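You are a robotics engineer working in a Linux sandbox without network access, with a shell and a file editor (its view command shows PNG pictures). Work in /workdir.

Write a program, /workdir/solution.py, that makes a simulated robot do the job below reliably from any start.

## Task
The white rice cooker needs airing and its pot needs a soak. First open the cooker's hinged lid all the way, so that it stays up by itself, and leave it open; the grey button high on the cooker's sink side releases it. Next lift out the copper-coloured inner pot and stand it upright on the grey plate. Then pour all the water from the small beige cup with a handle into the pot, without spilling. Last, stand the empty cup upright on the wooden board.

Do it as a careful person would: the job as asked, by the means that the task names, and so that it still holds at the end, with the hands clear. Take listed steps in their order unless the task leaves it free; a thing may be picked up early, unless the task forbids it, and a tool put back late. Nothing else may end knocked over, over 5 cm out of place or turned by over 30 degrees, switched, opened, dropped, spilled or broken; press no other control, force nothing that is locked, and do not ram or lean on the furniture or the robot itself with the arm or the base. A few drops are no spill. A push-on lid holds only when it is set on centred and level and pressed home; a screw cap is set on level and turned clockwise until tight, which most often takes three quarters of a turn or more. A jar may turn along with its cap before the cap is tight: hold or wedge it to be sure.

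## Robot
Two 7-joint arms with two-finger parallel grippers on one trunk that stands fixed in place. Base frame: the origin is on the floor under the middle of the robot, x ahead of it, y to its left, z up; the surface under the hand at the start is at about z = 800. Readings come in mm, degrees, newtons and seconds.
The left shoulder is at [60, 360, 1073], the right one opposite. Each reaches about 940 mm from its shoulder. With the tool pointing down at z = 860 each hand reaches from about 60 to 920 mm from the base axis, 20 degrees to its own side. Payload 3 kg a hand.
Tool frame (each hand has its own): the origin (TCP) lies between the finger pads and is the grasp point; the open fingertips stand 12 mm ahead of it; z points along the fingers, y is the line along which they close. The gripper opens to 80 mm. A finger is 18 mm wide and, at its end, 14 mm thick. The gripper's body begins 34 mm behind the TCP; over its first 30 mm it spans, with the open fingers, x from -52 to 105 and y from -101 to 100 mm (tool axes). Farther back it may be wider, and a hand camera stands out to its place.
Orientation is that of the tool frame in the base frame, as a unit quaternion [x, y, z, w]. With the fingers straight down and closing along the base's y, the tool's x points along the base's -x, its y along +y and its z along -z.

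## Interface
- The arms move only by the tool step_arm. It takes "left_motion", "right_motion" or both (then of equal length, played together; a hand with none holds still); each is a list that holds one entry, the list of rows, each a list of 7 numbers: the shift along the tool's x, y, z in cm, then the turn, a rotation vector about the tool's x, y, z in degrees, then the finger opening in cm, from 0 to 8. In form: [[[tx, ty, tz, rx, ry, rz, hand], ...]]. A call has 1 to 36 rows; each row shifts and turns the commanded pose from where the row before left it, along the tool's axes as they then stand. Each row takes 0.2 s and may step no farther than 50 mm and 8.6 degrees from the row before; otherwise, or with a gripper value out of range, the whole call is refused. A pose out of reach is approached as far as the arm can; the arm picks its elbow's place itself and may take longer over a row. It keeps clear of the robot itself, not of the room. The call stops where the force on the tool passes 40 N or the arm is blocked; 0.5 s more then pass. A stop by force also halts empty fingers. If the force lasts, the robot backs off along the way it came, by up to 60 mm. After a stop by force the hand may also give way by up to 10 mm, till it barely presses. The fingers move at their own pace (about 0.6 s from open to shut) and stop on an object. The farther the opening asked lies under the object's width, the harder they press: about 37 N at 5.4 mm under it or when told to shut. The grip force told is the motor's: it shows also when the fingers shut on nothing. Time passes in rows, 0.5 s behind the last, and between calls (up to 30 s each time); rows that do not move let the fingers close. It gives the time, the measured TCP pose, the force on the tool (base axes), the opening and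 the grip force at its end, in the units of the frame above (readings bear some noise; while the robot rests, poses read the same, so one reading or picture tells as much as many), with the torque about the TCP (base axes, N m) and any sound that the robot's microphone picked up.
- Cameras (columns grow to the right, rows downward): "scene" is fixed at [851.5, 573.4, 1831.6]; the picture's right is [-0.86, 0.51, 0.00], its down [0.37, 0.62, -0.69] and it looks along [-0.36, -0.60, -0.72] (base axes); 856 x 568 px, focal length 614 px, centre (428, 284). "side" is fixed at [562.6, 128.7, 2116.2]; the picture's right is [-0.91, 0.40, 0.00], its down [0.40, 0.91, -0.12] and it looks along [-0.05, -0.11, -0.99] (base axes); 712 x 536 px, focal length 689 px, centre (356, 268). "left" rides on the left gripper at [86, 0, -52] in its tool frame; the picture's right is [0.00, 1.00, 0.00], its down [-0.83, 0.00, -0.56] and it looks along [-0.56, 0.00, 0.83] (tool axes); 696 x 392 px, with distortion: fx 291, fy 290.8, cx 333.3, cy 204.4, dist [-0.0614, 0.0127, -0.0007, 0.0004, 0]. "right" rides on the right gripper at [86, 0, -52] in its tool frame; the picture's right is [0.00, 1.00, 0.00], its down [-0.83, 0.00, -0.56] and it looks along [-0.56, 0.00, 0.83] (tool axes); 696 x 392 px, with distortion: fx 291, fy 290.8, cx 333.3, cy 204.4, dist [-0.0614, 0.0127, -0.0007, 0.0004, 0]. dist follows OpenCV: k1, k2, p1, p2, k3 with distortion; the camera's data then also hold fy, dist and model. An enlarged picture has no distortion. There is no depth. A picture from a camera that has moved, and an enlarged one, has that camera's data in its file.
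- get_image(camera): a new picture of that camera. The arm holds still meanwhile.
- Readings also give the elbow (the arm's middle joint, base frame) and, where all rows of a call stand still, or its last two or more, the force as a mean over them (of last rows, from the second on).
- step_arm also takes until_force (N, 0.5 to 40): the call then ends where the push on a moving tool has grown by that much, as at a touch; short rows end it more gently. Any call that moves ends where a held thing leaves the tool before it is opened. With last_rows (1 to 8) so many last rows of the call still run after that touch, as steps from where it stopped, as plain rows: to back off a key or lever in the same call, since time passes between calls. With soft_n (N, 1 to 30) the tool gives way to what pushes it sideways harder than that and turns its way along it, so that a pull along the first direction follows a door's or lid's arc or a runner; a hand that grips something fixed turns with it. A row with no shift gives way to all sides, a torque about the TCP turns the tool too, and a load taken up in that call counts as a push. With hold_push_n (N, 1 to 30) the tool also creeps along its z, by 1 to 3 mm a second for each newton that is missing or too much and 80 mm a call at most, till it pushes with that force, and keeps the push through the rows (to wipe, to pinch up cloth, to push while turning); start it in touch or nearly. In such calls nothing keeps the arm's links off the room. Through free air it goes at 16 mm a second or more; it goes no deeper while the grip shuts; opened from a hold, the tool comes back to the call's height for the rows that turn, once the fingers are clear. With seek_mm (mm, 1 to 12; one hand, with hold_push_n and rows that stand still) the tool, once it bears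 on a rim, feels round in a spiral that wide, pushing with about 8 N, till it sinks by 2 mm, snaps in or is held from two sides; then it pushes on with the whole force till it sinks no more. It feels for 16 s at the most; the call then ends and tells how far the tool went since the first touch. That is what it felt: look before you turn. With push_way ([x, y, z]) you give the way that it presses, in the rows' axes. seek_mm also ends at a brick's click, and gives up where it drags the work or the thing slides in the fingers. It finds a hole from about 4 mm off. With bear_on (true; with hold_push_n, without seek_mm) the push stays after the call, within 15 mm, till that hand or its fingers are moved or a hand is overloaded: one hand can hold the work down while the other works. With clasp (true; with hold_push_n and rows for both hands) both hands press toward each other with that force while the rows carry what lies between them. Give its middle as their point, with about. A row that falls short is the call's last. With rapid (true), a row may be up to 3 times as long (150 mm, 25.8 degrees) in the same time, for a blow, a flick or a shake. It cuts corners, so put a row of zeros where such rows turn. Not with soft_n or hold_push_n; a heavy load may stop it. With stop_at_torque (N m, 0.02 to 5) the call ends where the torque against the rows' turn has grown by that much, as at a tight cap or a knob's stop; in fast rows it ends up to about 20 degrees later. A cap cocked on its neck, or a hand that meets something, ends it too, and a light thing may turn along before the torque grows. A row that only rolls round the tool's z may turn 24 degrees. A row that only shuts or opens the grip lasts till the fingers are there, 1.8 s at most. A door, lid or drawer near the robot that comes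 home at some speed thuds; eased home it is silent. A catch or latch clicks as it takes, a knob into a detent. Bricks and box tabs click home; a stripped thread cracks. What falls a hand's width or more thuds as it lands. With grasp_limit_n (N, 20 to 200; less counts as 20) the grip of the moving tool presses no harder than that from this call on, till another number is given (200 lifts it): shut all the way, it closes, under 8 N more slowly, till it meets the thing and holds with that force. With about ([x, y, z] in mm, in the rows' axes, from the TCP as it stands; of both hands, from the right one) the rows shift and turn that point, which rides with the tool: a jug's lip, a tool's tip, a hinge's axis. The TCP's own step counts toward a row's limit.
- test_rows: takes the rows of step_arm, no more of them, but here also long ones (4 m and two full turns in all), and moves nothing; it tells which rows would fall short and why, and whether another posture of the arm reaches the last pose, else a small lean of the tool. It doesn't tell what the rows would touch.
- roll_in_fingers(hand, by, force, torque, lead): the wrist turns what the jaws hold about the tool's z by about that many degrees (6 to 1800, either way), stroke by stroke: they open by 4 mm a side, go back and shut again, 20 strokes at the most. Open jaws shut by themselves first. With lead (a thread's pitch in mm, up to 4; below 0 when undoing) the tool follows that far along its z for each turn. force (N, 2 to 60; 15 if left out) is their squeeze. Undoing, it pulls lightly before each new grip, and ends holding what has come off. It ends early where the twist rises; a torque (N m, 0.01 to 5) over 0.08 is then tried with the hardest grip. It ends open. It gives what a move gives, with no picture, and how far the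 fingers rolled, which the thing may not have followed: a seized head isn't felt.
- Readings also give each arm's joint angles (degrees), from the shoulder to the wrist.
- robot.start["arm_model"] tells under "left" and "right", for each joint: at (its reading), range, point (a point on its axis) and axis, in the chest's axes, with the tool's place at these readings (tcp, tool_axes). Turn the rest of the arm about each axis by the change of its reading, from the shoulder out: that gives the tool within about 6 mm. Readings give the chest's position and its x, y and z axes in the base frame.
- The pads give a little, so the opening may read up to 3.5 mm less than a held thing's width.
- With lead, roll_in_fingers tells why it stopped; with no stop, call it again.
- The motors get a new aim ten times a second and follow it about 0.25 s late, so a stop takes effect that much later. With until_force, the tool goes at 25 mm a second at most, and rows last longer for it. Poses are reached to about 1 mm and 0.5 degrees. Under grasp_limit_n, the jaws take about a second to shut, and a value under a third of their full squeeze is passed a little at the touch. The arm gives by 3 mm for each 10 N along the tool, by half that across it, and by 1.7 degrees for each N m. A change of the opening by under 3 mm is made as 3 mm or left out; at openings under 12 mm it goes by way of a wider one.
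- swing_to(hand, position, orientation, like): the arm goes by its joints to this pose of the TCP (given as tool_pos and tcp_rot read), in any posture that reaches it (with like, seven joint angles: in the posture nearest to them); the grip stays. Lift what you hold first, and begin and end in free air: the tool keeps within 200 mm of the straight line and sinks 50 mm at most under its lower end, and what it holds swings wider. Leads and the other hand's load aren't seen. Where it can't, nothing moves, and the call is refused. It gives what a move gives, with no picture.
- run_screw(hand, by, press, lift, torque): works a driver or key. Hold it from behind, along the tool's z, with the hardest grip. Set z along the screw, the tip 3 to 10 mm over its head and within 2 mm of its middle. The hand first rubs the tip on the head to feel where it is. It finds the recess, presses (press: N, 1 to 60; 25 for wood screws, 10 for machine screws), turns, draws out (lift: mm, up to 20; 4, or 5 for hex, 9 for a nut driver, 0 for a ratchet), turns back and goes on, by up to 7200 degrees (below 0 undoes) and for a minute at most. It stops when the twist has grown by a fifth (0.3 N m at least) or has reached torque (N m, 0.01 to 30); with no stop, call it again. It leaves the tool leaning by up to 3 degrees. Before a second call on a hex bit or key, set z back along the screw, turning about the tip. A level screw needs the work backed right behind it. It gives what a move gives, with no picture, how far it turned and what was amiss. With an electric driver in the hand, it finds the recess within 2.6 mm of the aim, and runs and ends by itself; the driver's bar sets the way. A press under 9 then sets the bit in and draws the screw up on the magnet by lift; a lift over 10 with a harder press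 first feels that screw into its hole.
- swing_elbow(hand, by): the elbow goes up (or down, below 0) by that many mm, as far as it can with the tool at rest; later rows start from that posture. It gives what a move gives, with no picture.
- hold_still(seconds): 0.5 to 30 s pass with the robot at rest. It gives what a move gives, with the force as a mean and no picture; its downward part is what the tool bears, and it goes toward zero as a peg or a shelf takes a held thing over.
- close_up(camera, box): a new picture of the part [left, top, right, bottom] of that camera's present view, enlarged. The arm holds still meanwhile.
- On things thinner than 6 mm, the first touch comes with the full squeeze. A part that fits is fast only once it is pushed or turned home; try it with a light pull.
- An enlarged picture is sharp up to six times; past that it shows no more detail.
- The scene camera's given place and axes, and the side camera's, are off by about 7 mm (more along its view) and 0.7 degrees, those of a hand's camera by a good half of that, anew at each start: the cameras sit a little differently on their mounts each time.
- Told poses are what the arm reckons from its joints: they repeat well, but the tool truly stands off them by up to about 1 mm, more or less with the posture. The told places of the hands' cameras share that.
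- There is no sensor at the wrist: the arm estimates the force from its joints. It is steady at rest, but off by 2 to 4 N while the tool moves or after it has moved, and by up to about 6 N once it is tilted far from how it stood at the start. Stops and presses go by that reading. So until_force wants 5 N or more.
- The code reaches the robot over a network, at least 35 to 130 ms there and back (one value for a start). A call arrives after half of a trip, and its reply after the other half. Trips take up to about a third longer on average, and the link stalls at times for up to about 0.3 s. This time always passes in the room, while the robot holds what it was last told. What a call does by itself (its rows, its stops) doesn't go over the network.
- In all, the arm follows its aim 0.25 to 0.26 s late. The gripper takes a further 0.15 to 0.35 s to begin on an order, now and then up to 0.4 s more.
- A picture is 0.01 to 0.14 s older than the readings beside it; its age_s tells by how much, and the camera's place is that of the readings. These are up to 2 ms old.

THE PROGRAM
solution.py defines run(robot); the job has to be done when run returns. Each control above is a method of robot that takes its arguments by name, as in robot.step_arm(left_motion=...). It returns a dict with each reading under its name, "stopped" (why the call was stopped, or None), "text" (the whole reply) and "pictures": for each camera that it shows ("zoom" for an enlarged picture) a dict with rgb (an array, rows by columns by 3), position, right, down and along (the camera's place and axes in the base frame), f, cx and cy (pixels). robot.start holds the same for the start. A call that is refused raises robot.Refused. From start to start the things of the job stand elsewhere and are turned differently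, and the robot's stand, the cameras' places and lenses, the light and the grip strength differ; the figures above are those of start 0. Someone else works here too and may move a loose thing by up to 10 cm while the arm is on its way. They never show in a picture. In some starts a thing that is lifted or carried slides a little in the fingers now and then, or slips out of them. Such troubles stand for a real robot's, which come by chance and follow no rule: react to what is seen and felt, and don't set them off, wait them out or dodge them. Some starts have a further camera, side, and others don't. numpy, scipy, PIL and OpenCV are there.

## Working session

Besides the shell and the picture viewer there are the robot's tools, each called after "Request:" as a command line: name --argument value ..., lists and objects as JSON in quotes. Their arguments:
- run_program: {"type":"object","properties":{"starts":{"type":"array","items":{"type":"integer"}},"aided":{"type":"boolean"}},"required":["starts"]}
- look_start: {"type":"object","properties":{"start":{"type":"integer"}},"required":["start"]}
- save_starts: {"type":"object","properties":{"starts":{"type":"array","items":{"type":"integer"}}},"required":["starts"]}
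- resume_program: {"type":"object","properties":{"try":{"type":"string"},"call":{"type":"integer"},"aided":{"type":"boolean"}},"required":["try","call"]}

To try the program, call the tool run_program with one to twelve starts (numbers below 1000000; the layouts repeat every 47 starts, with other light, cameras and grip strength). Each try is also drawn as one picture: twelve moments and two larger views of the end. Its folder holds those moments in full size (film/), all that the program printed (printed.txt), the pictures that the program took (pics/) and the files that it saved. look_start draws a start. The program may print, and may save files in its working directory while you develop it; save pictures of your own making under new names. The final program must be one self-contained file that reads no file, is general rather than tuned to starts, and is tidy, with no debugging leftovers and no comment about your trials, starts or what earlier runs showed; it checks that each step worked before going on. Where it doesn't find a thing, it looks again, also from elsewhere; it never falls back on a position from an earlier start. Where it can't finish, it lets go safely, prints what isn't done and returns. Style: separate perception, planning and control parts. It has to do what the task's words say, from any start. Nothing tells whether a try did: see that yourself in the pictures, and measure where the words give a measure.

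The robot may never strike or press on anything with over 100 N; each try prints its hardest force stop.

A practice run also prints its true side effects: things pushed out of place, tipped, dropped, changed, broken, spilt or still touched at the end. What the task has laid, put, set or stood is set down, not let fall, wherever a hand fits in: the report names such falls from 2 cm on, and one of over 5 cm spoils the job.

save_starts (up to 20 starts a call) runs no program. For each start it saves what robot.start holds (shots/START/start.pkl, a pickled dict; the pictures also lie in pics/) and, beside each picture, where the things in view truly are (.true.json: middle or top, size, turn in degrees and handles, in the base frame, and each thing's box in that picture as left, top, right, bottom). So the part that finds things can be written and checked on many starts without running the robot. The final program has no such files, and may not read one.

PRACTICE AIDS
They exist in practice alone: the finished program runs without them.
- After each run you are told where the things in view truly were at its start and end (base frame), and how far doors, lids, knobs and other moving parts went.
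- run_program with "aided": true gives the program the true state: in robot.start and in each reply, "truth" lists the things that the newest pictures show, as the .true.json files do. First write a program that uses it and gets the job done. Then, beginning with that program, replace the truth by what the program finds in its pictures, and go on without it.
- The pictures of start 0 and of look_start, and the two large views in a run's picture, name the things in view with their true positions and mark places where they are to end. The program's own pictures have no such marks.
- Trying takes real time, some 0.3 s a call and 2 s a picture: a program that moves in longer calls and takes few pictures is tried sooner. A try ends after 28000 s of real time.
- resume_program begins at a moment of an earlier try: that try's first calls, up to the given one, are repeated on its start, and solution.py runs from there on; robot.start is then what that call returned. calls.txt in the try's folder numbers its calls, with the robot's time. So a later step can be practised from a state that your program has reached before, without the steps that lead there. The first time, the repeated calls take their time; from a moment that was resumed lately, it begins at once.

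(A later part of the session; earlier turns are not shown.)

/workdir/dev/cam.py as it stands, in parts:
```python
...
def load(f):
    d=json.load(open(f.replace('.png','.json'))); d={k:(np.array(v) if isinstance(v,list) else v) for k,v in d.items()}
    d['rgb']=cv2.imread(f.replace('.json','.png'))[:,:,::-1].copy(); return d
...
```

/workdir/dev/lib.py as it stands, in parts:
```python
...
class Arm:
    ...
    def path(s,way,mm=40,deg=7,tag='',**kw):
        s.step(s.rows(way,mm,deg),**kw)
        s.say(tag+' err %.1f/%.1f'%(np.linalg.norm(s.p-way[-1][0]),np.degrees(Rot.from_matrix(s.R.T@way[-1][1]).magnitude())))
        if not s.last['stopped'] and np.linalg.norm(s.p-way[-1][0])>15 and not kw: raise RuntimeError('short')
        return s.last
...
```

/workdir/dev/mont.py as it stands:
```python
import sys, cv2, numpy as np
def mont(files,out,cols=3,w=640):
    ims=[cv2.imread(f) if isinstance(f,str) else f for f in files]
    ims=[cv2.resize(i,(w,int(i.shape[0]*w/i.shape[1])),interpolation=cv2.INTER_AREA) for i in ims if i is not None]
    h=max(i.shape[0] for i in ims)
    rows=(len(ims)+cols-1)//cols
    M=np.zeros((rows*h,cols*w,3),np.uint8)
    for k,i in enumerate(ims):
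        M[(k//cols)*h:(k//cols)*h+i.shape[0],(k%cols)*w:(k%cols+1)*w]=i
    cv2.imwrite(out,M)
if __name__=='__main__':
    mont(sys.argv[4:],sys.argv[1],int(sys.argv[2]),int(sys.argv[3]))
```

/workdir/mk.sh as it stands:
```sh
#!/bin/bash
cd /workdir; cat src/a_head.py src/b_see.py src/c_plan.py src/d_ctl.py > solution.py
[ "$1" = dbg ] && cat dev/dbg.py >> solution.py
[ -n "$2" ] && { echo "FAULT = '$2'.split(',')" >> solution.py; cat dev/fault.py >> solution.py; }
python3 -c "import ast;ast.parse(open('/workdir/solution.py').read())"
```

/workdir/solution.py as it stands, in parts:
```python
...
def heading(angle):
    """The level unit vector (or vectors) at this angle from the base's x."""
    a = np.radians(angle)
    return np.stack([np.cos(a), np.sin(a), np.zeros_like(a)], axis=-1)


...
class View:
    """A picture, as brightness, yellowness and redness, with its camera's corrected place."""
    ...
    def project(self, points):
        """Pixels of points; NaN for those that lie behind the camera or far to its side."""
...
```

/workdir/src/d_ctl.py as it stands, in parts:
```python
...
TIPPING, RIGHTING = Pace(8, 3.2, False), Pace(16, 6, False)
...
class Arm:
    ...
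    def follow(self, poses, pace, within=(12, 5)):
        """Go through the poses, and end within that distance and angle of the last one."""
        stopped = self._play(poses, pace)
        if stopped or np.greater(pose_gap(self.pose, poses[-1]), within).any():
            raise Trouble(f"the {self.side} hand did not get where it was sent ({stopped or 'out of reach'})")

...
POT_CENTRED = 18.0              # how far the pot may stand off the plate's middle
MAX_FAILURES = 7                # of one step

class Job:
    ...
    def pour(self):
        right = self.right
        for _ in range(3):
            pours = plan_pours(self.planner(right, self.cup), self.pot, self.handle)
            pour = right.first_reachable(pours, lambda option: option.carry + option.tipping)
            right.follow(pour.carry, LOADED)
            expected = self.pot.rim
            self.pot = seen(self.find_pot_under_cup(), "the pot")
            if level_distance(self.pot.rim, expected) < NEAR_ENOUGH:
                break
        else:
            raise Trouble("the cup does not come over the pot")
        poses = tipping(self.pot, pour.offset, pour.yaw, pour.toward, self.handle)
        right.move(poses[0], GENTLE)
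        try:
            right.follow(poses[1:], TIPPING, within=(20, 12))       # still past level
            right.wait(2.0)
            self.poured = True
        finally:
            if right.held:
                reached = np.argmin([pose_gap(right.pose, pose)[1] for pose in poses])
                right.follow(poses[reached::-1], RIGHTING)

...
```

Request:
resume_program --try "050_start507" --call 10 --aided true

```text
start 507: the program ran to its end; ended at 24 s after 12 calls; force stops 0; side effects: lid button is still touched; picture: runs/051_start507/film.png
truly, at the start (base frame, mm): rice cooker lid middle [717.0, 60.0, 1016.0], turned to 1.5 degrees (shut 0.0, open 86.0); side plate middle [274.0, 34.0, 810.0], turned -18.0 degrees; cup middle [299.0, -208.0, 834.0], turned -16.0 degrees; wooden board middle [475.0, -396.0, 806.0], turned 27.0 degrees
truly, at the end (base frame, mm): rice cooker lid middle [739.0, -79.0, 1121.0], turned to 86.0 degrees (shut 0.0, open 86.0); inner pot middle [717.0, 61.0, 926.0], turned -91.0 degrees; side plate middle [274.0, 34.0, 810.0], turned -18.0 degrees; cup middle [299.0, -208.0, 834.0], turned -16.0 degrees; wooden board middle [475.0, -396.0, 806.0], turned 27.0 degrees; lid release button middle [696.0, 194.0, 963.0], slid to 5.0 (shut 0.0, open 5.0); cook lever middle [693.0, 213.0, 885.0], slid to -0.0 (shut 0.0, open 14.0); rice cooker middle [717.0, 62.0, 894.0], turned -81.0 degrees; steel pot lid middle [821.0, 332.0, 811.0], turned -90.0 degrees; plush cloth middle [518.0, 72.0, 806.0], its own corners [[429.0, 191.0, 803.0], [433.0, -43.0, 804.0], [495.0, -46.0, 808.0], [468.0, 189.0, 809.0]], 58% lying open; deep bowl middle [821.0, 331.0, 740.0], turned -90.0 degrees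; jar lid middle [798.0, 465.0, 753.0], turned -90.0 degrees; tap knob middle [916.0, 482.0, 998.0], turned to 0.0 degrees (shut 0.0, open 180.0); food box lid middle [852.0, 449.0, 743.0], turned -34.0 degrees; cast pot lid middle [986.0, 19.0, 914.0], turned -78.0 degrees; soap box lid middle [1026.0, 293.0, 835.0], turned -86.0 degrees
truly, parts that move: rice cooker lid turns from 0 (shut) to 86 (open) degrees: 1.5 at the start, 1.5 to 86 on the way, 86 at the end; lid release button slides from 0 (shut) to 5 (open) mm: -0 at the start, -0 to 5 on the way, 5 at the end; cook lever slides from 0 (shut) to 14 (open) mm: -0 at the start, -0 to -0 on the way, -0 at the end; tap knob turns from 0 (shut) to 180 (open) degrees: 0 at the start, 0 to 0 on the way, 0 at the end; soap pump slides from 0 (shut) to 16 (open) mm: -0 at the start, -0 to -0 on the way, -0 at the end
0 [691.9, 218.8, 964.5] [-0.6, 5.4, -0.5] 0.0 [2.0]  []
1 [692.3, 217.6, 964.4] [-1.5, 7.2, -1.1] 0.0 [3.1]  ['heard: click']
2 [692.5, 217.7, 964.4] [0.6, 6.4, -0.8] 0.0 [3.0]  []
3 [692.5, 217.6, 964.4] [2.0, 6.7, -0.9] 0.0 [3.1]  []
4 [692.7, 216.8, 964.5] [-1.9, 8.7, -0.1] 0.0 [3.9]  []
5 [692.8, 216.3, 964.4] [-2.2, 9.2, -0.7] 0.0 [4.4]  []
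6 [692.8, 216.3, 964.4] [-2.2, 9.3, -0.6] 0.0 [4.4]  []
7 [692.8, 216.1, 964.6] [-2.3, 9.6, -0.6] 0.0 [4.8]  []
8 [692.9, 215.8, 964.6] [-2.5, 9.7, -0.5] 0.0 [5.0]  []
9 [692.9, 215.7, 964.6] [-1.4, 11.0, -0.7] 0.0 [5.0]  []
10 [692.9, 215.7, 964.6] [-1.8, 11.4, -0.6] 0.0 [5.0]  []
11 [692.9, 215.7, 964.6] [-1.4, 11.1, -0.6] 0.0 [5.0]  []
```

```bash
cd /workdir && ./mk.sh
```

```text
(no output)
```

```bash
cd /workdir && python - <<'EOF'
p='src/d_ctl.py'; s=open(p).read()
s=s.replace("right.follow(poses[1:], TIPPING, within=(20, 12))       # still past level\n","right.follow(poses[1:], TIPPING, TIPPED_ENOUGH)\n")
s=s.replace("MAX_FAILURES = 7 ","TIPPED_ENOUGH = (20, 12)        # distance and angle short of the full tilt at which the cup is still past level\nMAX_FAILURES = 7 ")
open(p,'w').write(s)
EOF
./mk.sh; diff solution_046.py solution.py; awk 'length>120' solution.py | wc -l; grep -n -i -E "open\(|pickle|truth|debug|trial|start [0-9]|TODO" solution.py; python -m pyflakes solution.py 2>&1 | head; sed -n 348,425p solution.py
```

```text
450c450
<     slides = np.arange(-27, 6.1, 1.5)[:, None] * UP
---
>     slides = np.arange(-27, 18.1, 1.5)[:, None] * UP
1098c1098,1099
<     def follow(self, poses, pace):
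---
>     def follow(self, poses, pace, within=(12, 5)):
>         """Go through the poses, and end within that distance and angle of the last one."""
1100,1101c1101
<         gap, angle = pose_gap(self.pose, poses[-1])
<         if stopped or gap > 12 or angle > 5:
---
>         if stopped or np.greater(pose_gap(self.pose, poses[-1]), within).any():
1162c1162,1163
< MAX_FAILURES = 5                # of one step
---
> TIPPED_ENOUGH = (20, 12)        # distance and angle short of the full tilt at which the cup is still past level
> MAX_FAILURES = 7                # of one step
1522c1523
<             right.follow(poses[1:], TIPPING)
---
>             right.follow(poses[1:], TIPPING, TIPPED_ENOUGH)
0
python3.13: No module named pyflakes
    grid = level_grid(COOKER_REGION, (400, 600), 8)
    colours = np.nan_to_num(view.colours(grid), nan=-1.0)
    white = np.minimum(colours[..., 0], 0.1) - 2 * np.abs(colours[..., 1:]).sum(axis=-1)
    white = cv2.blur(np.maximum(white, -0.6), (25, 21))
    guess = grid[np.unravel_index(white.argmax(), white.shape)]
    shifts = level_grid(np.zeros(3), 48, 4)
    options = []
    for front in range(42, 140, 6):                  # the sink, and so the button, is on the robot's left
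        outline = silhouette(view, on_cooker(Cooker(guess, front), SHUT_LID))
        shift, score = best_shift(view, outline, shifts, 0.2)
        options.append((score, front, guess + shift))
    _, front, centre = max(options, key=lambda option: option[0])
    outline = silhouette(view, on_cooker(Cooker(centre, front), SHUT_LID))
    (x, y, yaw), share = fit_outline(view, lambda v: moved(outline, centre, *v), [0, 0, 0], [10, 10, 5], (4, 2), 0.12)
    return Cooker(at_height(centre + [x, y, 0], DECK_Z), front + yaw) if share > 0.45 else None


def find_front(view, cooker):
    """The cooker, placed exactly by its button and by the dark panel below it."""
    def outlines(front):
        here = Cooker(cooker.centre, front)
        panel = segments(on_cooker(here, [[[-48.5, 143.5, 855], [-48.5, 143.5, 930]],
                                          [[-48.5, 143.5, 930], [48.5, 143.5, 930]],
                                          [[48.5, 143.5, 930], [48.5, 143.5, 855]]]), 14)
        button = segments(on_cooker(here, [[[-19.5, 147, 953], [-19.5, 147, 972]],
                                           [[-19.5, 144, 972.5], [19.5, 144, 972.5]],
                                           [[19.5, 147, 972], [19.5, 147, 953]],
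                                           [[19.5, 149, 953], [-19.5, 149, 953]]]), 6)
        return panel, button

    shifts = level_grid(np.zeros(3), 40, 1.25)
    options = [(*best_shift(view, joined(*outlines(front)), shifts, 0.25), front)
               for front in cooker.front + np.arange(-8, 8.1, 4)]
    shift, _, front = max(options, key=lambda option: option[1])
    panel, button = outlines(front)
    pivot = on_cooker(Cooker(cooker.centre, front), [0, BUTTON_OUT, 0])
    found, share = fit_outline(view, lambda v: moved(joined(panel, button), pivot, *v), [*shift[:2], 0],
                               [5, 5, 3], (3, 2), 0.15)
    button_seen = edge_scores(view, moved(button, pivot, *found), np.zeros(3), 0.06)[0]
    if share < 0.45 or button_seen < 0.4:
        return None
    front += found[2]
    return Cooker(at_height(pivot + [*found[:2], 0] - BUTTON_OUT * heading(front), DECK_Z), front, cooker.open)


def find_lid_angle(view, cooker):
    """How far the lid stands open, by the dark ring on its white underside; None if that is not seen."""
    hinge, play = on_cooker(cooker, HINGE), level_grid(np.zeros(3), 4, 1)
    options = []
    for angle in np.arange(40.0, 95.0):
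        spin = turn(heading(cooker.front - 90), angle)
        ring = circle(hinge + spin @ (on_cooker(cooker, [0, 0, LID_FACE_Z]) - hinge), LID_RING_R, 72, -spin @ UP)
        options.append((best_shift(view, ring, play, 0.3, 1)[1], float(angle)))
    score, angle = max(options)
    return angle if score > 0.4 else None


def fit_pot(view, pot, spread, least_share=0.24):
    """The pot's rim and axis, refined from a close guess; None unless a dark mouth shows there."""
    def pose(v):
        return Pot(pot.rim + v[:3], unit(pot.axis + np.radians([*v[3:], 0])))

    found, share = fit_outline(view, lambda v: circle(pose(v).rim, POT_R, 96, pose(v).axis), np.zeros(5),
                               spread, (5, 3, 1.5), 0.3, 1)
    pot = pose(found)
    mouth = view.colours(np.vstack([circle(pot.rim, r, 36, pot.axis).points for r in (75, 92)]))[:, 0]
    mouth = mouth[np.isfinite(mouth)]
    return pot if share > least_share and len(mouth) > 12 and np.median(mouth) < -0.8 else None


def find_resting_pot(view, near, reach):
    """The pot that stands level, with its rim at the height of near.

    Less of its rim needs to show if the best match of all is just where the pot was expected.
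    """
    rim = near
    for step in (2.0, 1.0):
        shift, _ = best_shift(view, circle(rim, POT_R, 48), level_grid(np.zeros(3), reach, step), 0.6, 1)
```

Request:
run_program --starts '[40,41,43,44,45,46,7001,7013,7026,7038]' --aided false

```text
start 40: the program ran to its end; ended at 207 s after 108 calls; force stops 0; side effects: none; picture: runs/052_start40/film.png
truly, at the start (base frame, mm): rice cooker lid middle [767.0, 160.0, 1016.0], turned to 1.5 degrees (shut 0.0, open 86.0); side plate middle [336.0, 154.0, 810.0], turned 148.0 degrees; cup middle [336.0, -128.0, 834.0], turned -65.0 degrees; wooden board middle [537.0, -339.0, 809.0], turned -24.0 degrees
truly, at the end (base frame, mm): rice cooker lid middle [789.0, 21.0, 1121.0], turned to 86.0 degrees (shut 0.0, open 86.0); inner pot middle [333.0, 152.0, 871.0], turned 116.0 degrees; side plate middle [337.0, 153.0, 810.0], turned 146.0 degrees; cup middle [547.0, -336.0, 850.0], turned -1.0 degrees; wooden board middle [537.0, -339.0, 810.0], turned -24.0 degrees
truly, parts that move: rice cooker lid turns from 0 (shut) to 86 (open) degrees: 1.5 at the start, 1.5 to 86 on the way, 86 at the end; lid release button slides from 0 (shut) to 5 (open) mm: -0 at the start, -0 to 5 on the way, -0 at the end; cook lever slides from 0 (shut) to 14 (open) mm: -0 at the start, -0 to -0 on the way, -0 at the end; tap knob turns from 0 (shut) to 180 (open) degrees: 0 at the start, 0 to 0 on the way, 0 at the end; soap pump slides from 0 (shut) to 16 (open) mm: -0 at the start, -0 to -0 on the way, -0 at the end; right soap box clip turns from 0 (shut) to 90 (open) degrees: 60 at the start, 60 to 60 on the way, 60 at the end; stove knob turns from 0 (shut) to 160 (open) degrees: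 0 at the start, 0 to 0 on the way, 0 at the end; pot sensor slides from 0 (shut) to 5 (open) mm: -0 at the start, -0 to -0 on the way, -0 at the end
Trouble: the pot slipped out of the left hand.
Done.

start 41: the program ran to its end; ended at 204 s after 102 calls; force stops 0; side effects: none; picture: runs/052_start41/film.png
truly, at the start (base frame, mm): rice cooker lid middle [767.0, 110.0, 1016.0], turned to 1.5 degrees (shut 0.0, open 86.0); side plate middle [325.0, 241.0, 810.0], turned 92.0 degrees; cup middle [343.0, -18.0, 834.0], turned -17.0 degrees; wooden board middle [488.0, -413.0, 806.0], turned 18.0 degrees
truly, at the end (base frame, mm): rice cooker lid middle [789.0, -29.0, 1121.0], turned to 86.0 degrees (shut 0.0, open 86.0); inner pot middle [322.0, 241.0, 871.0], turned 116.0 degrees; side plate middle [325.0, 241.0, 810.0], turned 92.0 degrees; cup middle [474.0, -430.0, 846.0], turned -133.0 degrees; wooden board middle [488.0, -413.0, 806.0], turned 18.0 degrees
truly, parts that move: rice cooker lid turns from 0 (shut) to 86 (open) degrees: 1.5 at the start, 1.5 to 86 on the way, 86 at the end; lid release button slides from 0 (shut) to 5 (open) mm: -0 at the start, -0 to 5 on the way, -0 at the end; cook lever slides from 0 (shut) to 14 (open) mm: -0 at the start, -0 to -0 on the way, -0 at the end; tap knob turns from 0 (shut) to 180 (open) degrees: 0 at the start, 0 to 0 on the way, 0 at the end; soap pump slides from 0 (shut) to 16 (open) mm: -0 at the start, -0 to -0 on the way, -0 at the end; right soap box clip turns from 0 (shut) to 90 (open) degrees: 60 at the start, 60 to 60 on the way, 60 at the end; stove knob turns from 0 (shut) to 160 (open) degrees: 0 at the start, 0 to 0 on the way, 0 at the end
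Done.

start 43: the program ran to its end; ended at 201 s after 97 calls; force stops 0; side effects: none; picture: runs/052_start43/film.png
truly, at the start (base frame, mm): rice cooker lid middle [767.0, 210.0, 1016.0], turned to 1.5 degrees (shut 0.0, open 86.0); side plate middle [361.0, 157.0, 810.0], turned 95.0 degrees; cup middle [285.0, -191.0, 834.0], turned -154.0 degrees; wooden board middle [511.0, -259.0, 806.0], turned -178.0 degrees
truly, at the end (base frame, mm): rice cooker lid middle [789.0, 71.0, 1121.0], turned to 86.0 degrees (shut 0.0, open 86.0); inner pot middle [356.0, 161.0, 871.0], turned 117.0 degrees; side plate middle [360.0, 158.0, 810.0], turned 95.0 degrees; cup middle [499.0, -272.0, 846.0], turned -115.0 degrees; wooden board middle [511.0, -259.0, 806.0], turned -178.0 degrees
truly, parts that move: rice cooker lid turns from 0 (shut) to 86 (open) degrees: 1.5 at the start, 1.5 to 86 on the way, 86 at the end; lid release button slides from 0 (shut) to 5 (open) mm: -0 at the start, -0 to 3.5 on the way, -0 at the end; cook lever slides from 0 (shut) to 14 (open) mm: -0 at the start, -0 to -0 on the way, -0 at the end; tap knob turns from 0 (shut) to 180 (open) degrees: 0 at the start, 0 to 0 on the way, 0 at the end; soap pump slides from 0 (shut) to 16 (open) mm: -0 at the start, -0 to -0 on the way, -0 at the end; right soap box clip turns from 0 (shut) to 90 (open) degrees: 60 at the start, 60 to 60 on the way, 60 at the end; stove knob turns from 0 (shut) to 160 (open) degrees: 0 at the start, 0 to 0 on the way, 0 at the end; pot sensor slides from 0 (shut) to 5 (open) mm: -0 at the start, -0 to -0 on the way, -0 at the end
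Done.

start 44: the program ran to its end; ended at 237 s after 129 calls; force stops 0; side effects: none; picture: runs/052_start44/film.png
truly, at the start (base frame, mm): rice cooker lid middle [767.0, 60.0, 1016.0], turned to 1.5 degrees (shut 0.0, open 86.0); side plate middle [306.0, 153.0, 810.0], turned 89.0 degrees; cup middle [284.0, -46.0, 834.0], turned -120.0 degrees; wooden board middle [554.0, -406.0, 809.0], turned 129.0 degrees
truly, at the end (base frame, mm): rice cooker lid middle [789.0, -79.0, 1121.0], turned to 86.0 degrees (shut 0.0, open 86.0); inner pot middle [304.0, 144.0, 871.0], turned 101.0 degrees; side plate middle [306.0, 154.0, 810.0], turned 88.0 degrees; cup middle [541.0, -419.0, 849.0], turned -131.0 degrees; wooden board middle [554.0, -406.0, 809.0], turned 129.0 degrees
truly, parts that move: rice cooker lid turns from 0 (shut) to 86 (open) degrees: 1.5 at the start, 1.5 to 86 on the way, 86 at the end; lid release button slides from 0 (shut) to 5 (open) mm: -0 at the start, -0 to 5 on the way, -0 at the end; cook lever slides from 0 (shut) to 14 (open) mm: -0 at the start, -0 to -0 on the way, -0 at the end; tap knob turns from 0 (shut) to 180 (open) degrees: 0 at the start, 0 to 0 on the way, 0 at the end; soap pump slides from 0 (shut) to 16 (open) mm: -0 at the start, -0 to -0 on the way, -0 at the end; right soap box clip turns from 0 (shut) to 90 (open) degrees: 60 at the start, 60 to 60 on the way, 60 at the end; stove knob turns from 0 (shut) to 160 (open) degrees: 0 at the start, 0 to 0 on the way, 0 at the end; pot sensor slides from 0 (shut) to 5 (open) mm: -0 at the start, -0 to -0 on the way, -0 at the end
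Trouble: the cup slipped out of the right hand.
Trouble: the cup slipped out of the right hand.
Done.

start 45: the program ran to its end; ended at 204 s after 98 calls; force stops 0; side effects: none; picture: runs/052_start45/film.png
truly, at the start (base frame, mm): rice cooker lid middle [717.0, 160.0, 1016.0], turned to 1.5 degrees (shut 0.0, open 86.0); side plate middle [418.0, 401.0, 810.0], turned 86.0 degrees; cup middle [228.0, 159.0, 834.0], turned 177.0 degrees; wooden board middle [463.0, -169.0, 806.0], turned 7.0 degrees
truly, at the end (base frame, mm): rice cooker lid middle [739.0, 21.0, 1121.0], turned to 86.0 degrees (shut 0.0, open 86.0); inner pot middle [415.0, 401.0, 870.0], turned 133.0 degrees; side plate middle [417.0, 400.0, 810.0], turned 86.0 degrees; cup middle [451.0, -159.0, 846.0], turned 127.0 degrees; wooden board middle [463.0, -169.0, 806.0], turned 7.0 degrees; rice paddle middle [776.0, -182.0, 1054.0], turned 90.0 degrees; lid release button middle [695.0, 299.0, 963.0], slid to -0.0 (shut 0.0, open 5.0)
truly, parts that move: rice cooker lid turns from 0 (shut) to 86 (open) degrees: 1.5 at the start, 1.5 to 86 on the way, 86 at the end; lid release button slides from 0 (shut) to 5 (open) mm: -0 at the start, -0 to 5 on the way, -0 at the end; cook lever slides from 0 (shut) to 14 (open) mm: -0 at the start, -0 to -0 on the way, -0 at the end; tap knob turns from 0 (shut) to 180 (open) degrees: 0 at the start, 0 to 0 on the way, 0 at the end; soap pump slides from 0 (shut) to 16 (open) mm: -0 at the start, -0 to -0 on the way, -0 at the end; right soap box clip turns from 0 (shut) to 90 (open) degrees: 60 at the start, 60 to 60 on the way, 60 at the end; stove knob turns from 0 (shut) to 160 (open) degrees: 0 at the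 start, 0 to 0 on the way, 0 at the end; pot sensor slides from 0 (shut) to 5 (open) mm: -0 at the start, -0 to -0 on the way, -0 at the end
Done.

start 46: the program ran to its end; ended at 246 s after 131 calls; force stops 0; side effects: none; picture: runs/052_start46/film.png
truly, at the start (base frame, mm): rice cooker lid middle [817.0, 60.0, 1016.0], turned to 1.5 degrees (shut 0.0, open 86.0); side plate middle [382.0, 278.0, 810.0], turned 164.0 degrees; cup middle [416.0, 7.0, 834.0], turned 178.0 degrees; wooden board middle [530.0, -344.0, 806.0], turned -176.0 degrees
truly, at the end (base frame, mm): rice cooker lid middle [839.0, -79.0, 1121.0], turned to 86.0 degrees (shut 0.0, open 86.0); inner pot middle [381.0, 275.0, 871.0], turned 117.0 degrees; side plate middle [382.0, 278.0, 810.0], turned 163.0 degrees; cup middle [527.0, -332.0, 846.0], turned 115.0 degrees; wooden board middle [530.0, -344.0, 806.0], turned -176.0 degrees
truly, parts that move: rice cooker lid turns from 0 (shut) to 86 (open) degrees: 1.5 at the start, 1.5 to 86 on the way, 86 at the end; lid release button slides from 0 (shut) to 5 (open) mm: -0 at the start, -0 to 5 on the way, -0 at the end; cook lever slides from 0 (shut) to 14 (open) mm: -0 at the start, -0 to -0 on the way, -0 at the end; tap knob turns from 0 (shut) to 180 (open) degrees: 0 at the start, 0 to 0 on the way, 0 at the end; soap pump slides from 0 (shut) to 16 (open) mm: -0 at the start, -0 to -0 on the way, -0 at the end; right soap box clip turns from 0 (shut) to 90 (open) degrees: 60 at the start, 60 to 60 on the way, 60 at the end; stove knob turns from 0 (shut) to 160 (open) degrees: 0 at the start, 0 to 0 on the way, 0 at the end
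Trouble: the cup slipped out of the right hand.
Trouble: the cup is not to be seen.
Done.

start 7001: the program ran to its end; ended at 213 s after 99 calls; force stops 0; side effects: none; picture: runs/052_start7001/film.png
truly, at the start (base frame, mm): rice cooker lid middle [717.0, 160.0, 1016.0], turned to 1.5 degrees (shut 0.0, open 86.0); side plate middle [418.0, 401.0, 810.0], turned 86.0 degrees; cup middle [228.0, 159.0, 834.0], turned 177.0 degrees; wooden board middle [463.0, -169.0, 806.0], turned 7.0 degrees
truly, at the end (base frame, mm): rice cooker lid middle [739.0, 21.0, 1121.0], turned to 86.0 degrees (shut 0.0, open 86.0); inner pot middle [414.0, 399.0, 871.0], turned 132.0 degrees; side plate middle [417.0, 400.0, 810.0], turned 85.0 degrees; cup middle [449.0, -158.0, 846.0], turned 130.0 degrees; wooden board middle [463.0, -169.0, 806.0], turned 7.0 degrees; rice paddle middle [776.0, -182.0, 1054.0], turned 90.0 degrees; lid release button middle [695.0, 299.0, 963.0], slid to -0.0 (shut 0.0, open 5.0)
truly, parts that move: rice cooker lid turns from 0 (shut) to 86 (open) degrees: 1.5 at the start, 1.5 to 86 on the way, 86 at the end; lid release button slides from 0 (shut) to 5 (open) mm: -0 at the start, -0 to 3 on the way, -0 at the end; cook lever slides from 0 (shut) to 14 (open) mm: -0 at the start, -0 to -0 on the way, -0 at the end; tap knob turns from 0 (shut) to 180 (open) degrees: 0 at the start, 0 to 0 on the way, 0 at the end; soap pump slides from 0 (shut) to 16 (open) mm: -0 at the start, -0 to -0 on the way, -0 at the end; right soap box clip turns from 0 (shut) to 90 (open) degrees: 60 at the start, 60 to 60 on the way, 60 at the end; stove knob turns from 0 (shut) to 160 (open) degrees: 0 at the start, 0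 to 0 on the way, 0 at the end; pot sensor slides from 0 (shut) to 5 (open) mm: -0 at the start, -0 to -0 on the way, -0 at the end
Done.

start 7013: the program ran to its end; ended at 194 s after 96 calls; force stops 0; side effects: none; picture: runs/052_start7013/film.png
truly, at the start (base frame, mm): rice cooker lid middle [767.0, 110.0, 1016.0], turned to 1.5 degrees (shut 0.0, open 86.0); side plate middle [355.0, 180.0, 810.0], turned -90.0 degrees; cup middle [399.0, -276.0, 834.0], turned 136.0 degrees; wooden board middle [580.0, -339.0, 809.0], turned -82.0 degrees
truly, at the end (base frame, mm): rice cooker lid middle [789.0, -29.0, 1121.0], turned to 86.0 degrees (shut 0.0, open 86.0); inner pot middle [350.0, 181.0, 871.0], turned 117.0 degrees; side plate middle [355.0, 180.0, 810.0], turned -90.0 degrees; cup middle [596.0, -336.0, 849.0], turned -7.0 degrees; wooden board middle [580.0, -339.0, 809.0], turned -82.0 degrees
truly, parts that move: rice cooker lid turns from 0 (shut) to 86 (open) degrees: 1.5 at the start, 1.5 to 86 on the way, 86 at the end; lid release button slides from 0 (shut) to 5 (open) mm: -0 at the start, -0 to 3 on the way, -0 at the end; cook lever slides from 0 (shut) to 14 (open) mm: -0 at the start, -0 to -0 on the way, -0 at the end; tap knob turns from 0 (shut) to 180 (open) degrees: 0 at the start, 0 to 0 on the way, 0 at the end; soap pump slides from 0 (shut) to 16 (open) mm: -0 at the start, -0 to -0 on the way, -0 at the end; right soap box clip turns from 0 (shut) to 90 (open) degrees: 60 at the start, 60 to 60 on the way, 60 at the end; stove knob turns from 0 (shut) to 160 (open) degrees: 0 at the start, 0 to 0 on the way, 0 at the end; pot sensor slides from 0 (shut) to 5 (open) mm: -0 at the start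, -0 to -0 on the way, -0 at the end
Done.

start 7026: the program ran to its end; ended at 197 s after 102 calls; force stops 0; side effects: none; picture: runs/052_start7026/film.png
truly, at the start (base frame, mm): rice cooker lid middle [767.0, 160.0, 1016.0], turned to 1.5 degrees (shut 0.0, open 86.0); side plate middle [342.0, 134.0, 810.0], turned 19.0 degrees; cup middle [387.0, -89.0, 834.0], turned 12.0 degrees; wooden board middle [454.0, -334.0, 806.0], turned -134.0 degrees
truly, at the end (base frame, mm): rice cooker lid middle [789.0, 21.0, 1121.0], turned to 86.0 degrees (shut 0.0, open 86.0); inner pot middle [341.0, 134.0, 870.0], turned 102.0 degrees; side plate middle [343.0, 134.0, 810.0], turned 18.0 degrees; cup middle [469.0, -341.0, 846.0], turned -10.0 degrees; wooden board middle [454.0, -334.0, 806.0], turned -134.0 degrees
truly, parts that move: rice cooker lid turns from 0 (shut) to 86 (open) degrees: 1.5 at the start, 1.5 to 86 on the way, 86 at the end; lid release button slides from 0 (shut) to 5 (open) mm: -0 at the start, -0 to 5 on the way, -0 at the end; cook lever slides from 0 (shut) to 14 (open) mm: -0 at the start, -0 to -0 on the way, -0 at the end; tap knob turns from 0 (shut) to 180 (open) degrees: 0 at the start, 0 to 0 on the way, 0 at the end; soap pump slides from 0 (shut) to 16 (open) mm: -0 at the start, -0 to -0 on the way, -0 at the end; right soap box clip turns from 0 (shut) to 90 (open) degrees: 60 at the start, 60 to 60 on the way, 60 at the end; stove knob turns from 0 (shut) to 160 (open) degrees: 0 at the start, 0 to 0 on the way, 0 at the end; pot sensor slides from 0 (shut) to 5 (open) mm: -0 at the start, -0 to -0 on the way, -0 at the end
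Done.

start 7038: the program ran to its end; ended at 197 s after 102 calls; force stops 0; side effects: none; picture: runs/052_start7038/film.png
truly, at the start (base frame, mm): rice cooker lid middle [867.0, 110.0, 1016.0], turned to 1.5 degrees (shut 0.0, open 86.0); side plate middle [431.0, 292.0, 810.0], turned 82.0 degrees; cup middle [398.0, -151.0, 834.0], turned -170.0 degrees; wooden board middle [575.0, -314.0, 806.0], turned 7.0 degrees
truly, at the end (base frame, mm): rice cooker lid middle [889.0, -29.0, 1121.0], turned to 86.0 degrees (shut 0.0, open 86.0); inner pot middle [427.0, 290.0, 871.0], turned 131.0 degrees; side plate middle [431.0, 290.0, 810.0], turned 81.0 degrees; cup middle [575.0, -302.0, 846.0], turned 66.0 degrees; wooden board middle [575.0, -314.0, 806.0], turned 7.0 degrees
truly, parts that move: rice cooker lid turns from 0 (shut) to 86 (open) degrees: 1.5 at the start, 1.5 to 86 on the way, 86 at the end; lid release button slides from 0 (shut) to 5 (open) mm: -0 at the start, -0 to 5 on the way, -0 at the end; cook lever slides from 0 (shut) to 14 (open) mm: -0 at the start, -0 to -0 on the way, -0 at the end; tap knob turns from 0 (shut) to 180 (open) degrees: 0 at the start, 0 to 0 on the way, 0 at the end; soap pump slides from 0 (shut) to 16 (open) mm: -0 at the start, -0 to -0 on the way, -0 at the end; right soap box clip turns from 0 (shut) to 90 (open) degrees: 60 at the start, 60 to 60 on the way, 60 at the end; stove knob turns from 0 (shut) to 160 (open) degrees: 0 at the start, 0 to 0 on the way, 0 at the end
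Done.
```

```bash
cd /workdir && cat > /tmp/ends.py <<'EOF'
import sys,glob,json,cv2,numpy as np
sys.path.insert(0,'/workdir')
import solution as S
E={40:((333,152),(547,-336,-1)),41:((322,241),(474,-430,-133)),43:((356,161),(499,-272,-115)),44:((304,144),(541,-419,-131)),45:((415,401),(451,-159,127)),
46:((381,275),(527,-332,115)),7001:((414,399),(449,-158,130)),7013:((350,181),(596,-336,-7)),7026:((341,134),(469,-341,-10)),7038:((427,290),(575,-302,66))}
def crop(f,p,r):
    j=json.load(open(f[:-4]+'.json')); im=cv2.imread(f); j['rgb']=im[...,::-1]
    u=S.View(j).project(np.array(p,float))
    return cv2.resize(cv2.getRectSubPix(im,(2*r,2*r),tuple(map(float,u))),(190,190),interpolation=cv2.INTER_CUBIC)
top,bot=[],[]
for s,(pot,cup) in E.items():
    d=f'runs/052_start{s}/pics/'
    a=crop(sorted(glob.glob(d+'*_left.png'))[-1],[*pot,890],80)
    c=np.array([*cup[:2],860.])-15*S.heading(cup[2])
    b=crop(sorted(glob.glob(d+'*_right.png'))[-1],c,90)
    cv2.putText(a,str(s),(3,16),0,0.6,(0,0,255),2); top.append(a); bot.append(b)
cv2.imwrite('/tmp/ends2.png',np.vstack([np.hstack(top),np.hstack(bot)]))
EOF
python /tmp/ends.py; for s in 44 46; do ls runs/052_start$s/pics/*.png | xargs -n1 basename | tr '\n' ' '; echo; done; python dev/mont.py /tmp/s46.png 4 460 $(ls runs/052_start46/pics/*_right.png runs/052_start46/pics/*_left.png | sort | tail -16)
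```

```text
000_left.png 000_right.png 000_scene.png 000_side.png 001_left.png 002_right.png 007_left.png 009_left.png 021_right.png 029_left.png 035_right.png 049_right.png 065_right.png 066_right.png 074_right.png 083_right.png 084_left.png 088_right.png 091_right.png 095_right.png 106_right.png 109_right.png 115_right.png 123_right.png 126_right.png 132_right.png 135_right.png 147_right.png 155_right.png 158_left.png 
000_left.png 000_right.png 000_scene.png 000_side.png 001_left.png 002_right.png 007_left.png 009_left.png 021_right.png 029_left.png 035_right.png 049_right.png 060_right.png 061_right.png 069_right.png 080_right.png 081_left.png 085_right.png 088_right.png 092_right.png 098_right.png 103_right.png 106_left.png 121_right.png 125_right.png 128_right.png 131_right.png 135_right.png 138_right.png 144_right.png 148_right.png 156_right.png 160_left.png 
```

View /tmp/ends2.png

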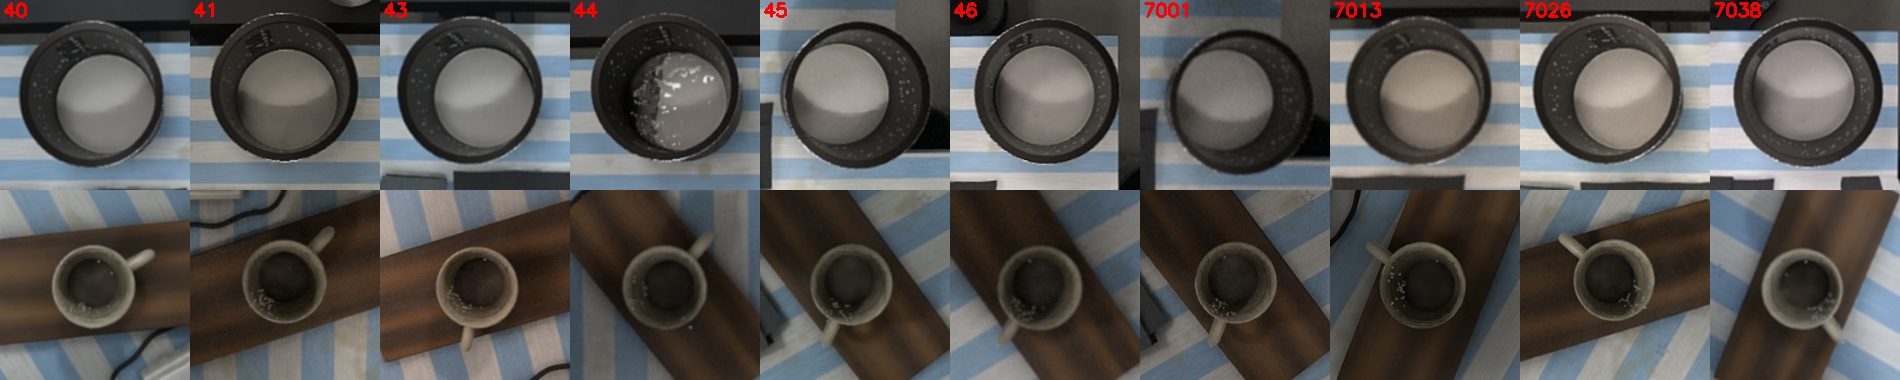

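View /tmp/s46.png

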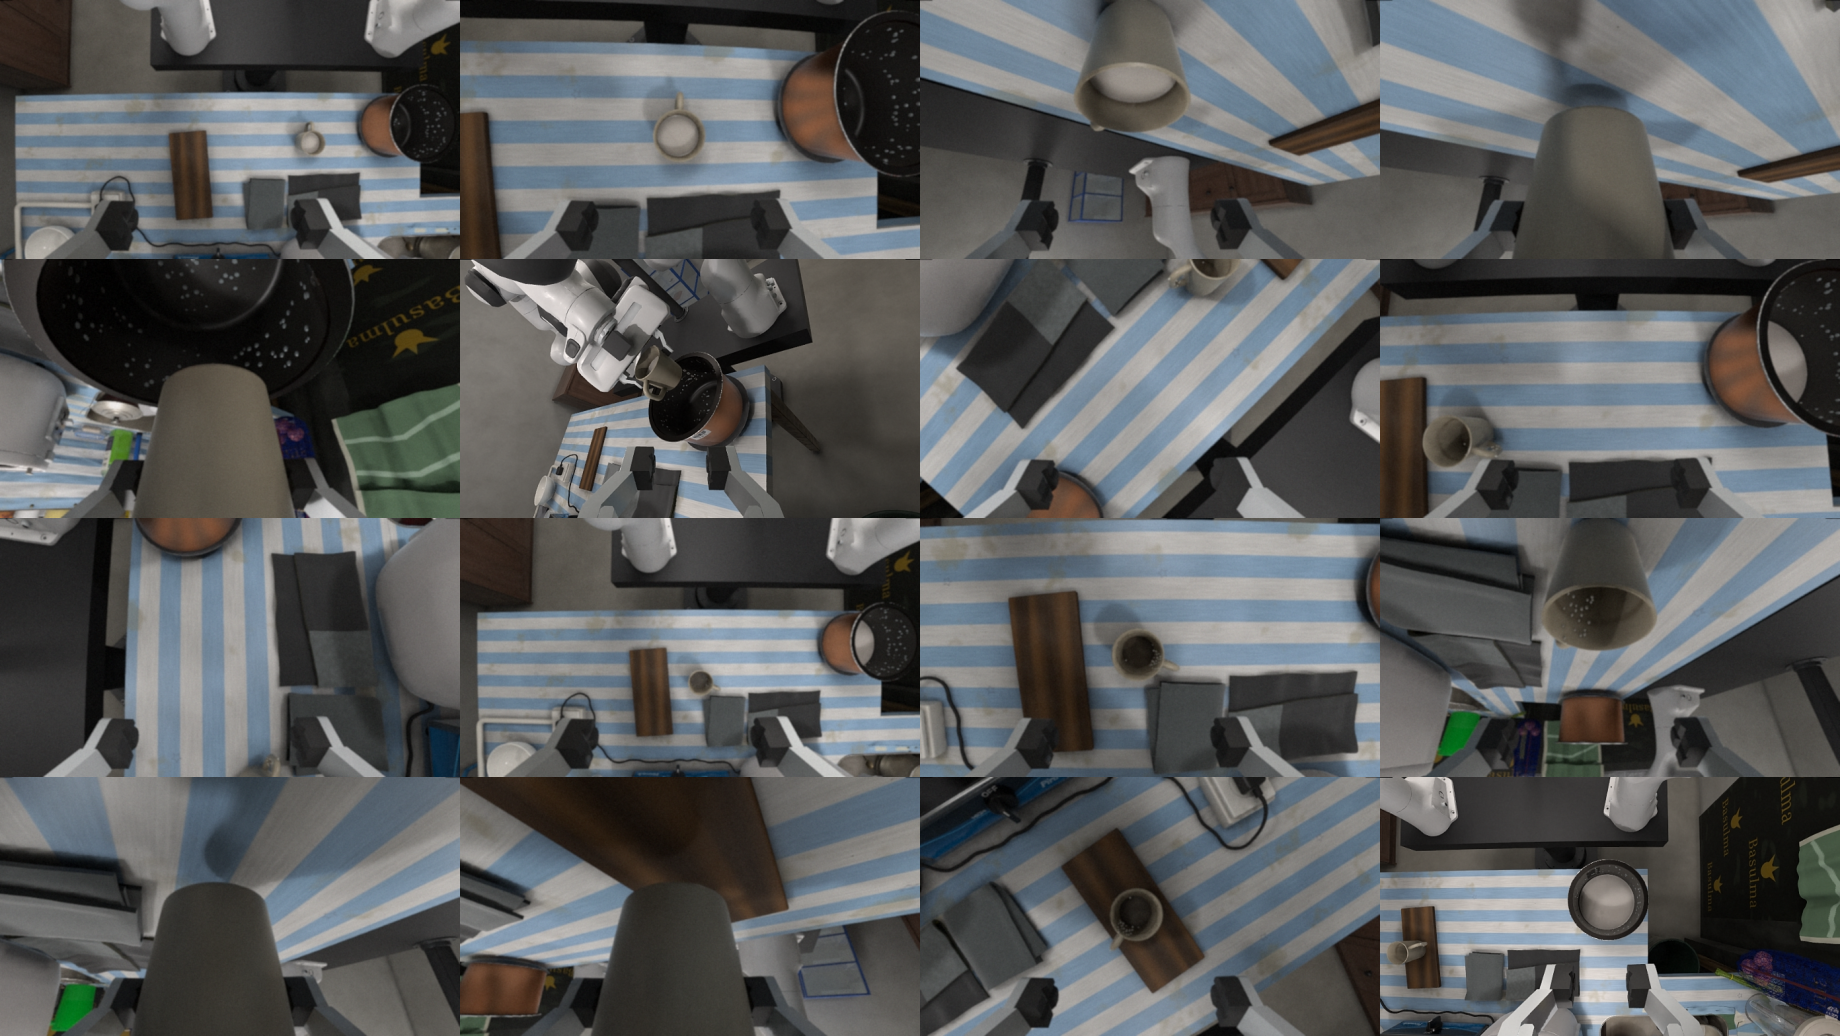

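```bash
cd /workdir && P=runs/052_start44/pics; python dev/mont.py /tmp/s44.png 3 620 $P/084_left.png $P/088_right.png $P/091_right.png $P/106_right.png $P/109_right.png $P/123_right.png $P/126_right.png $P/135_right.png $P/158_left.png
```

```text
(no output)
```

View /tmp/s44.png

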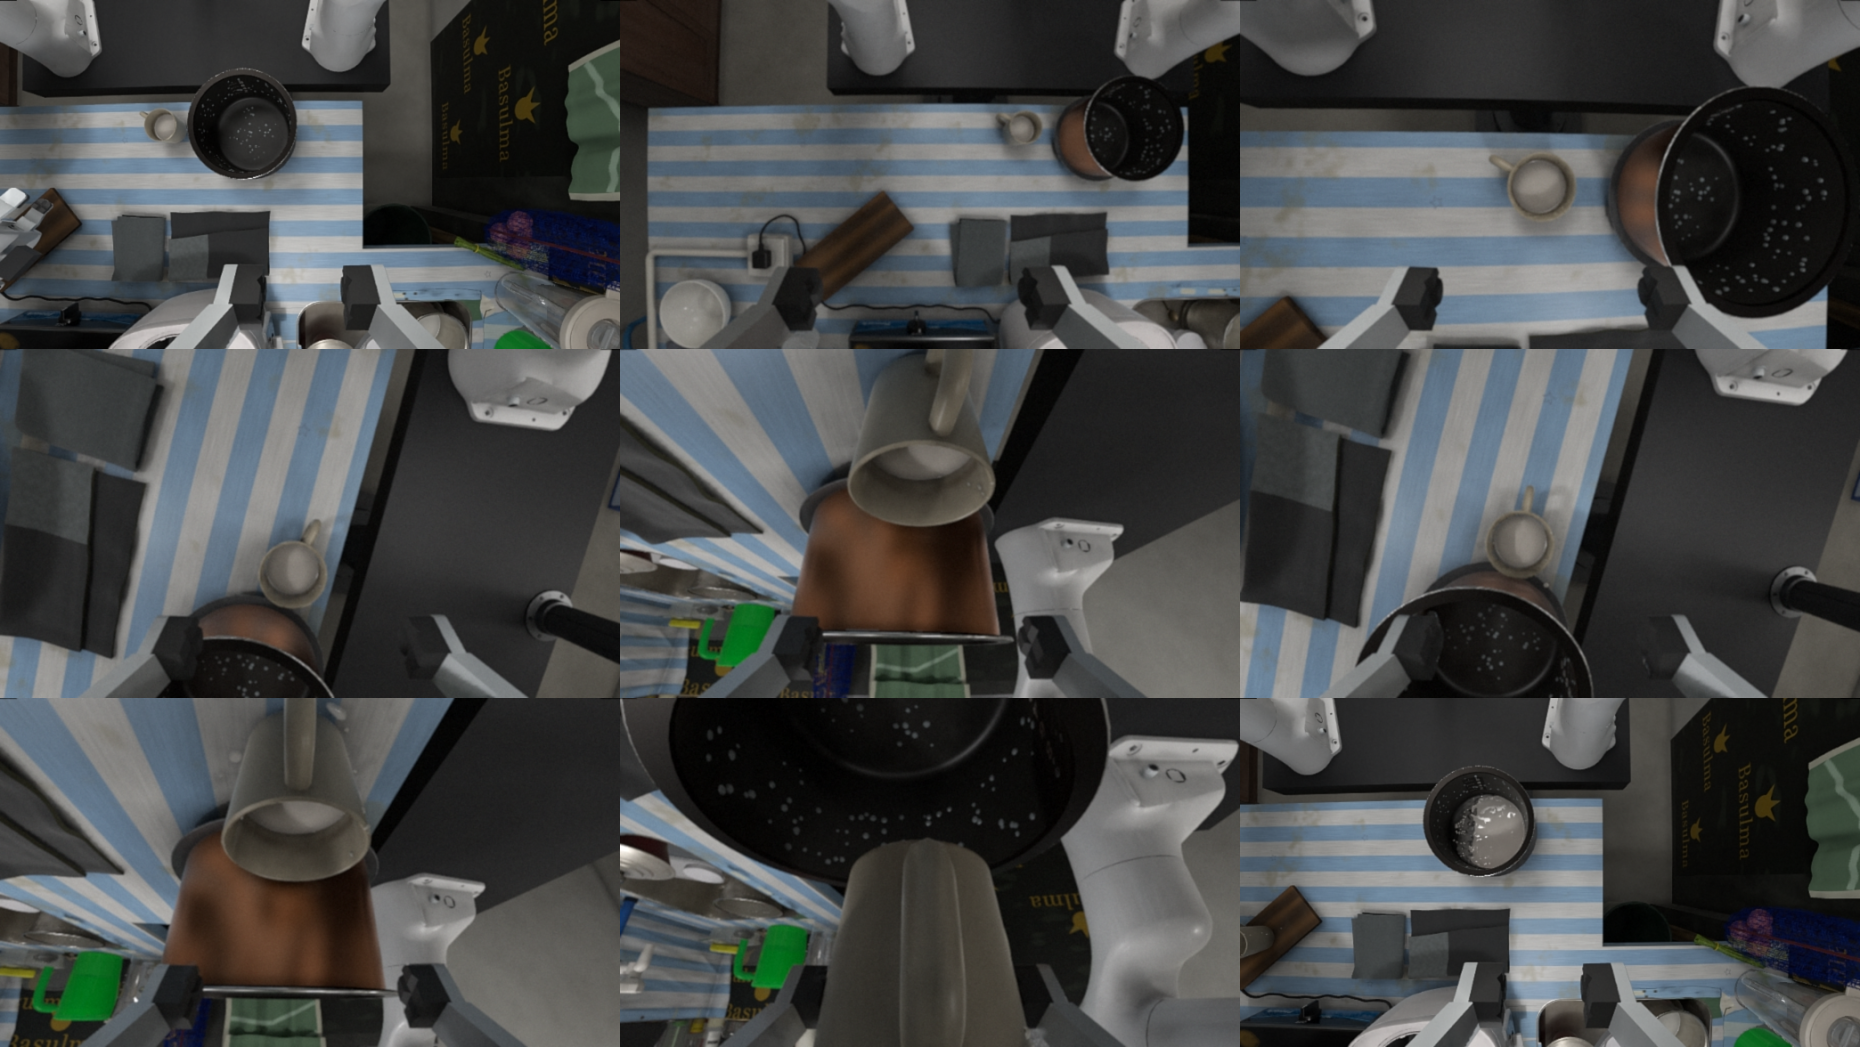

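```bash
cd /workdir && cmp solution.py runs/052_start40/solution.py && echo "same as the tested version" && mv solution_046.py dev/ && tail -8 solution.py
```

```text
same as the tested version
        self.reviewed = True


def run(robot):
    job = Job(robot)
    job.work()
    undone = job.undone()
    print(f"Not done: {', '.join(undone)}." if undone else "Done.")
```

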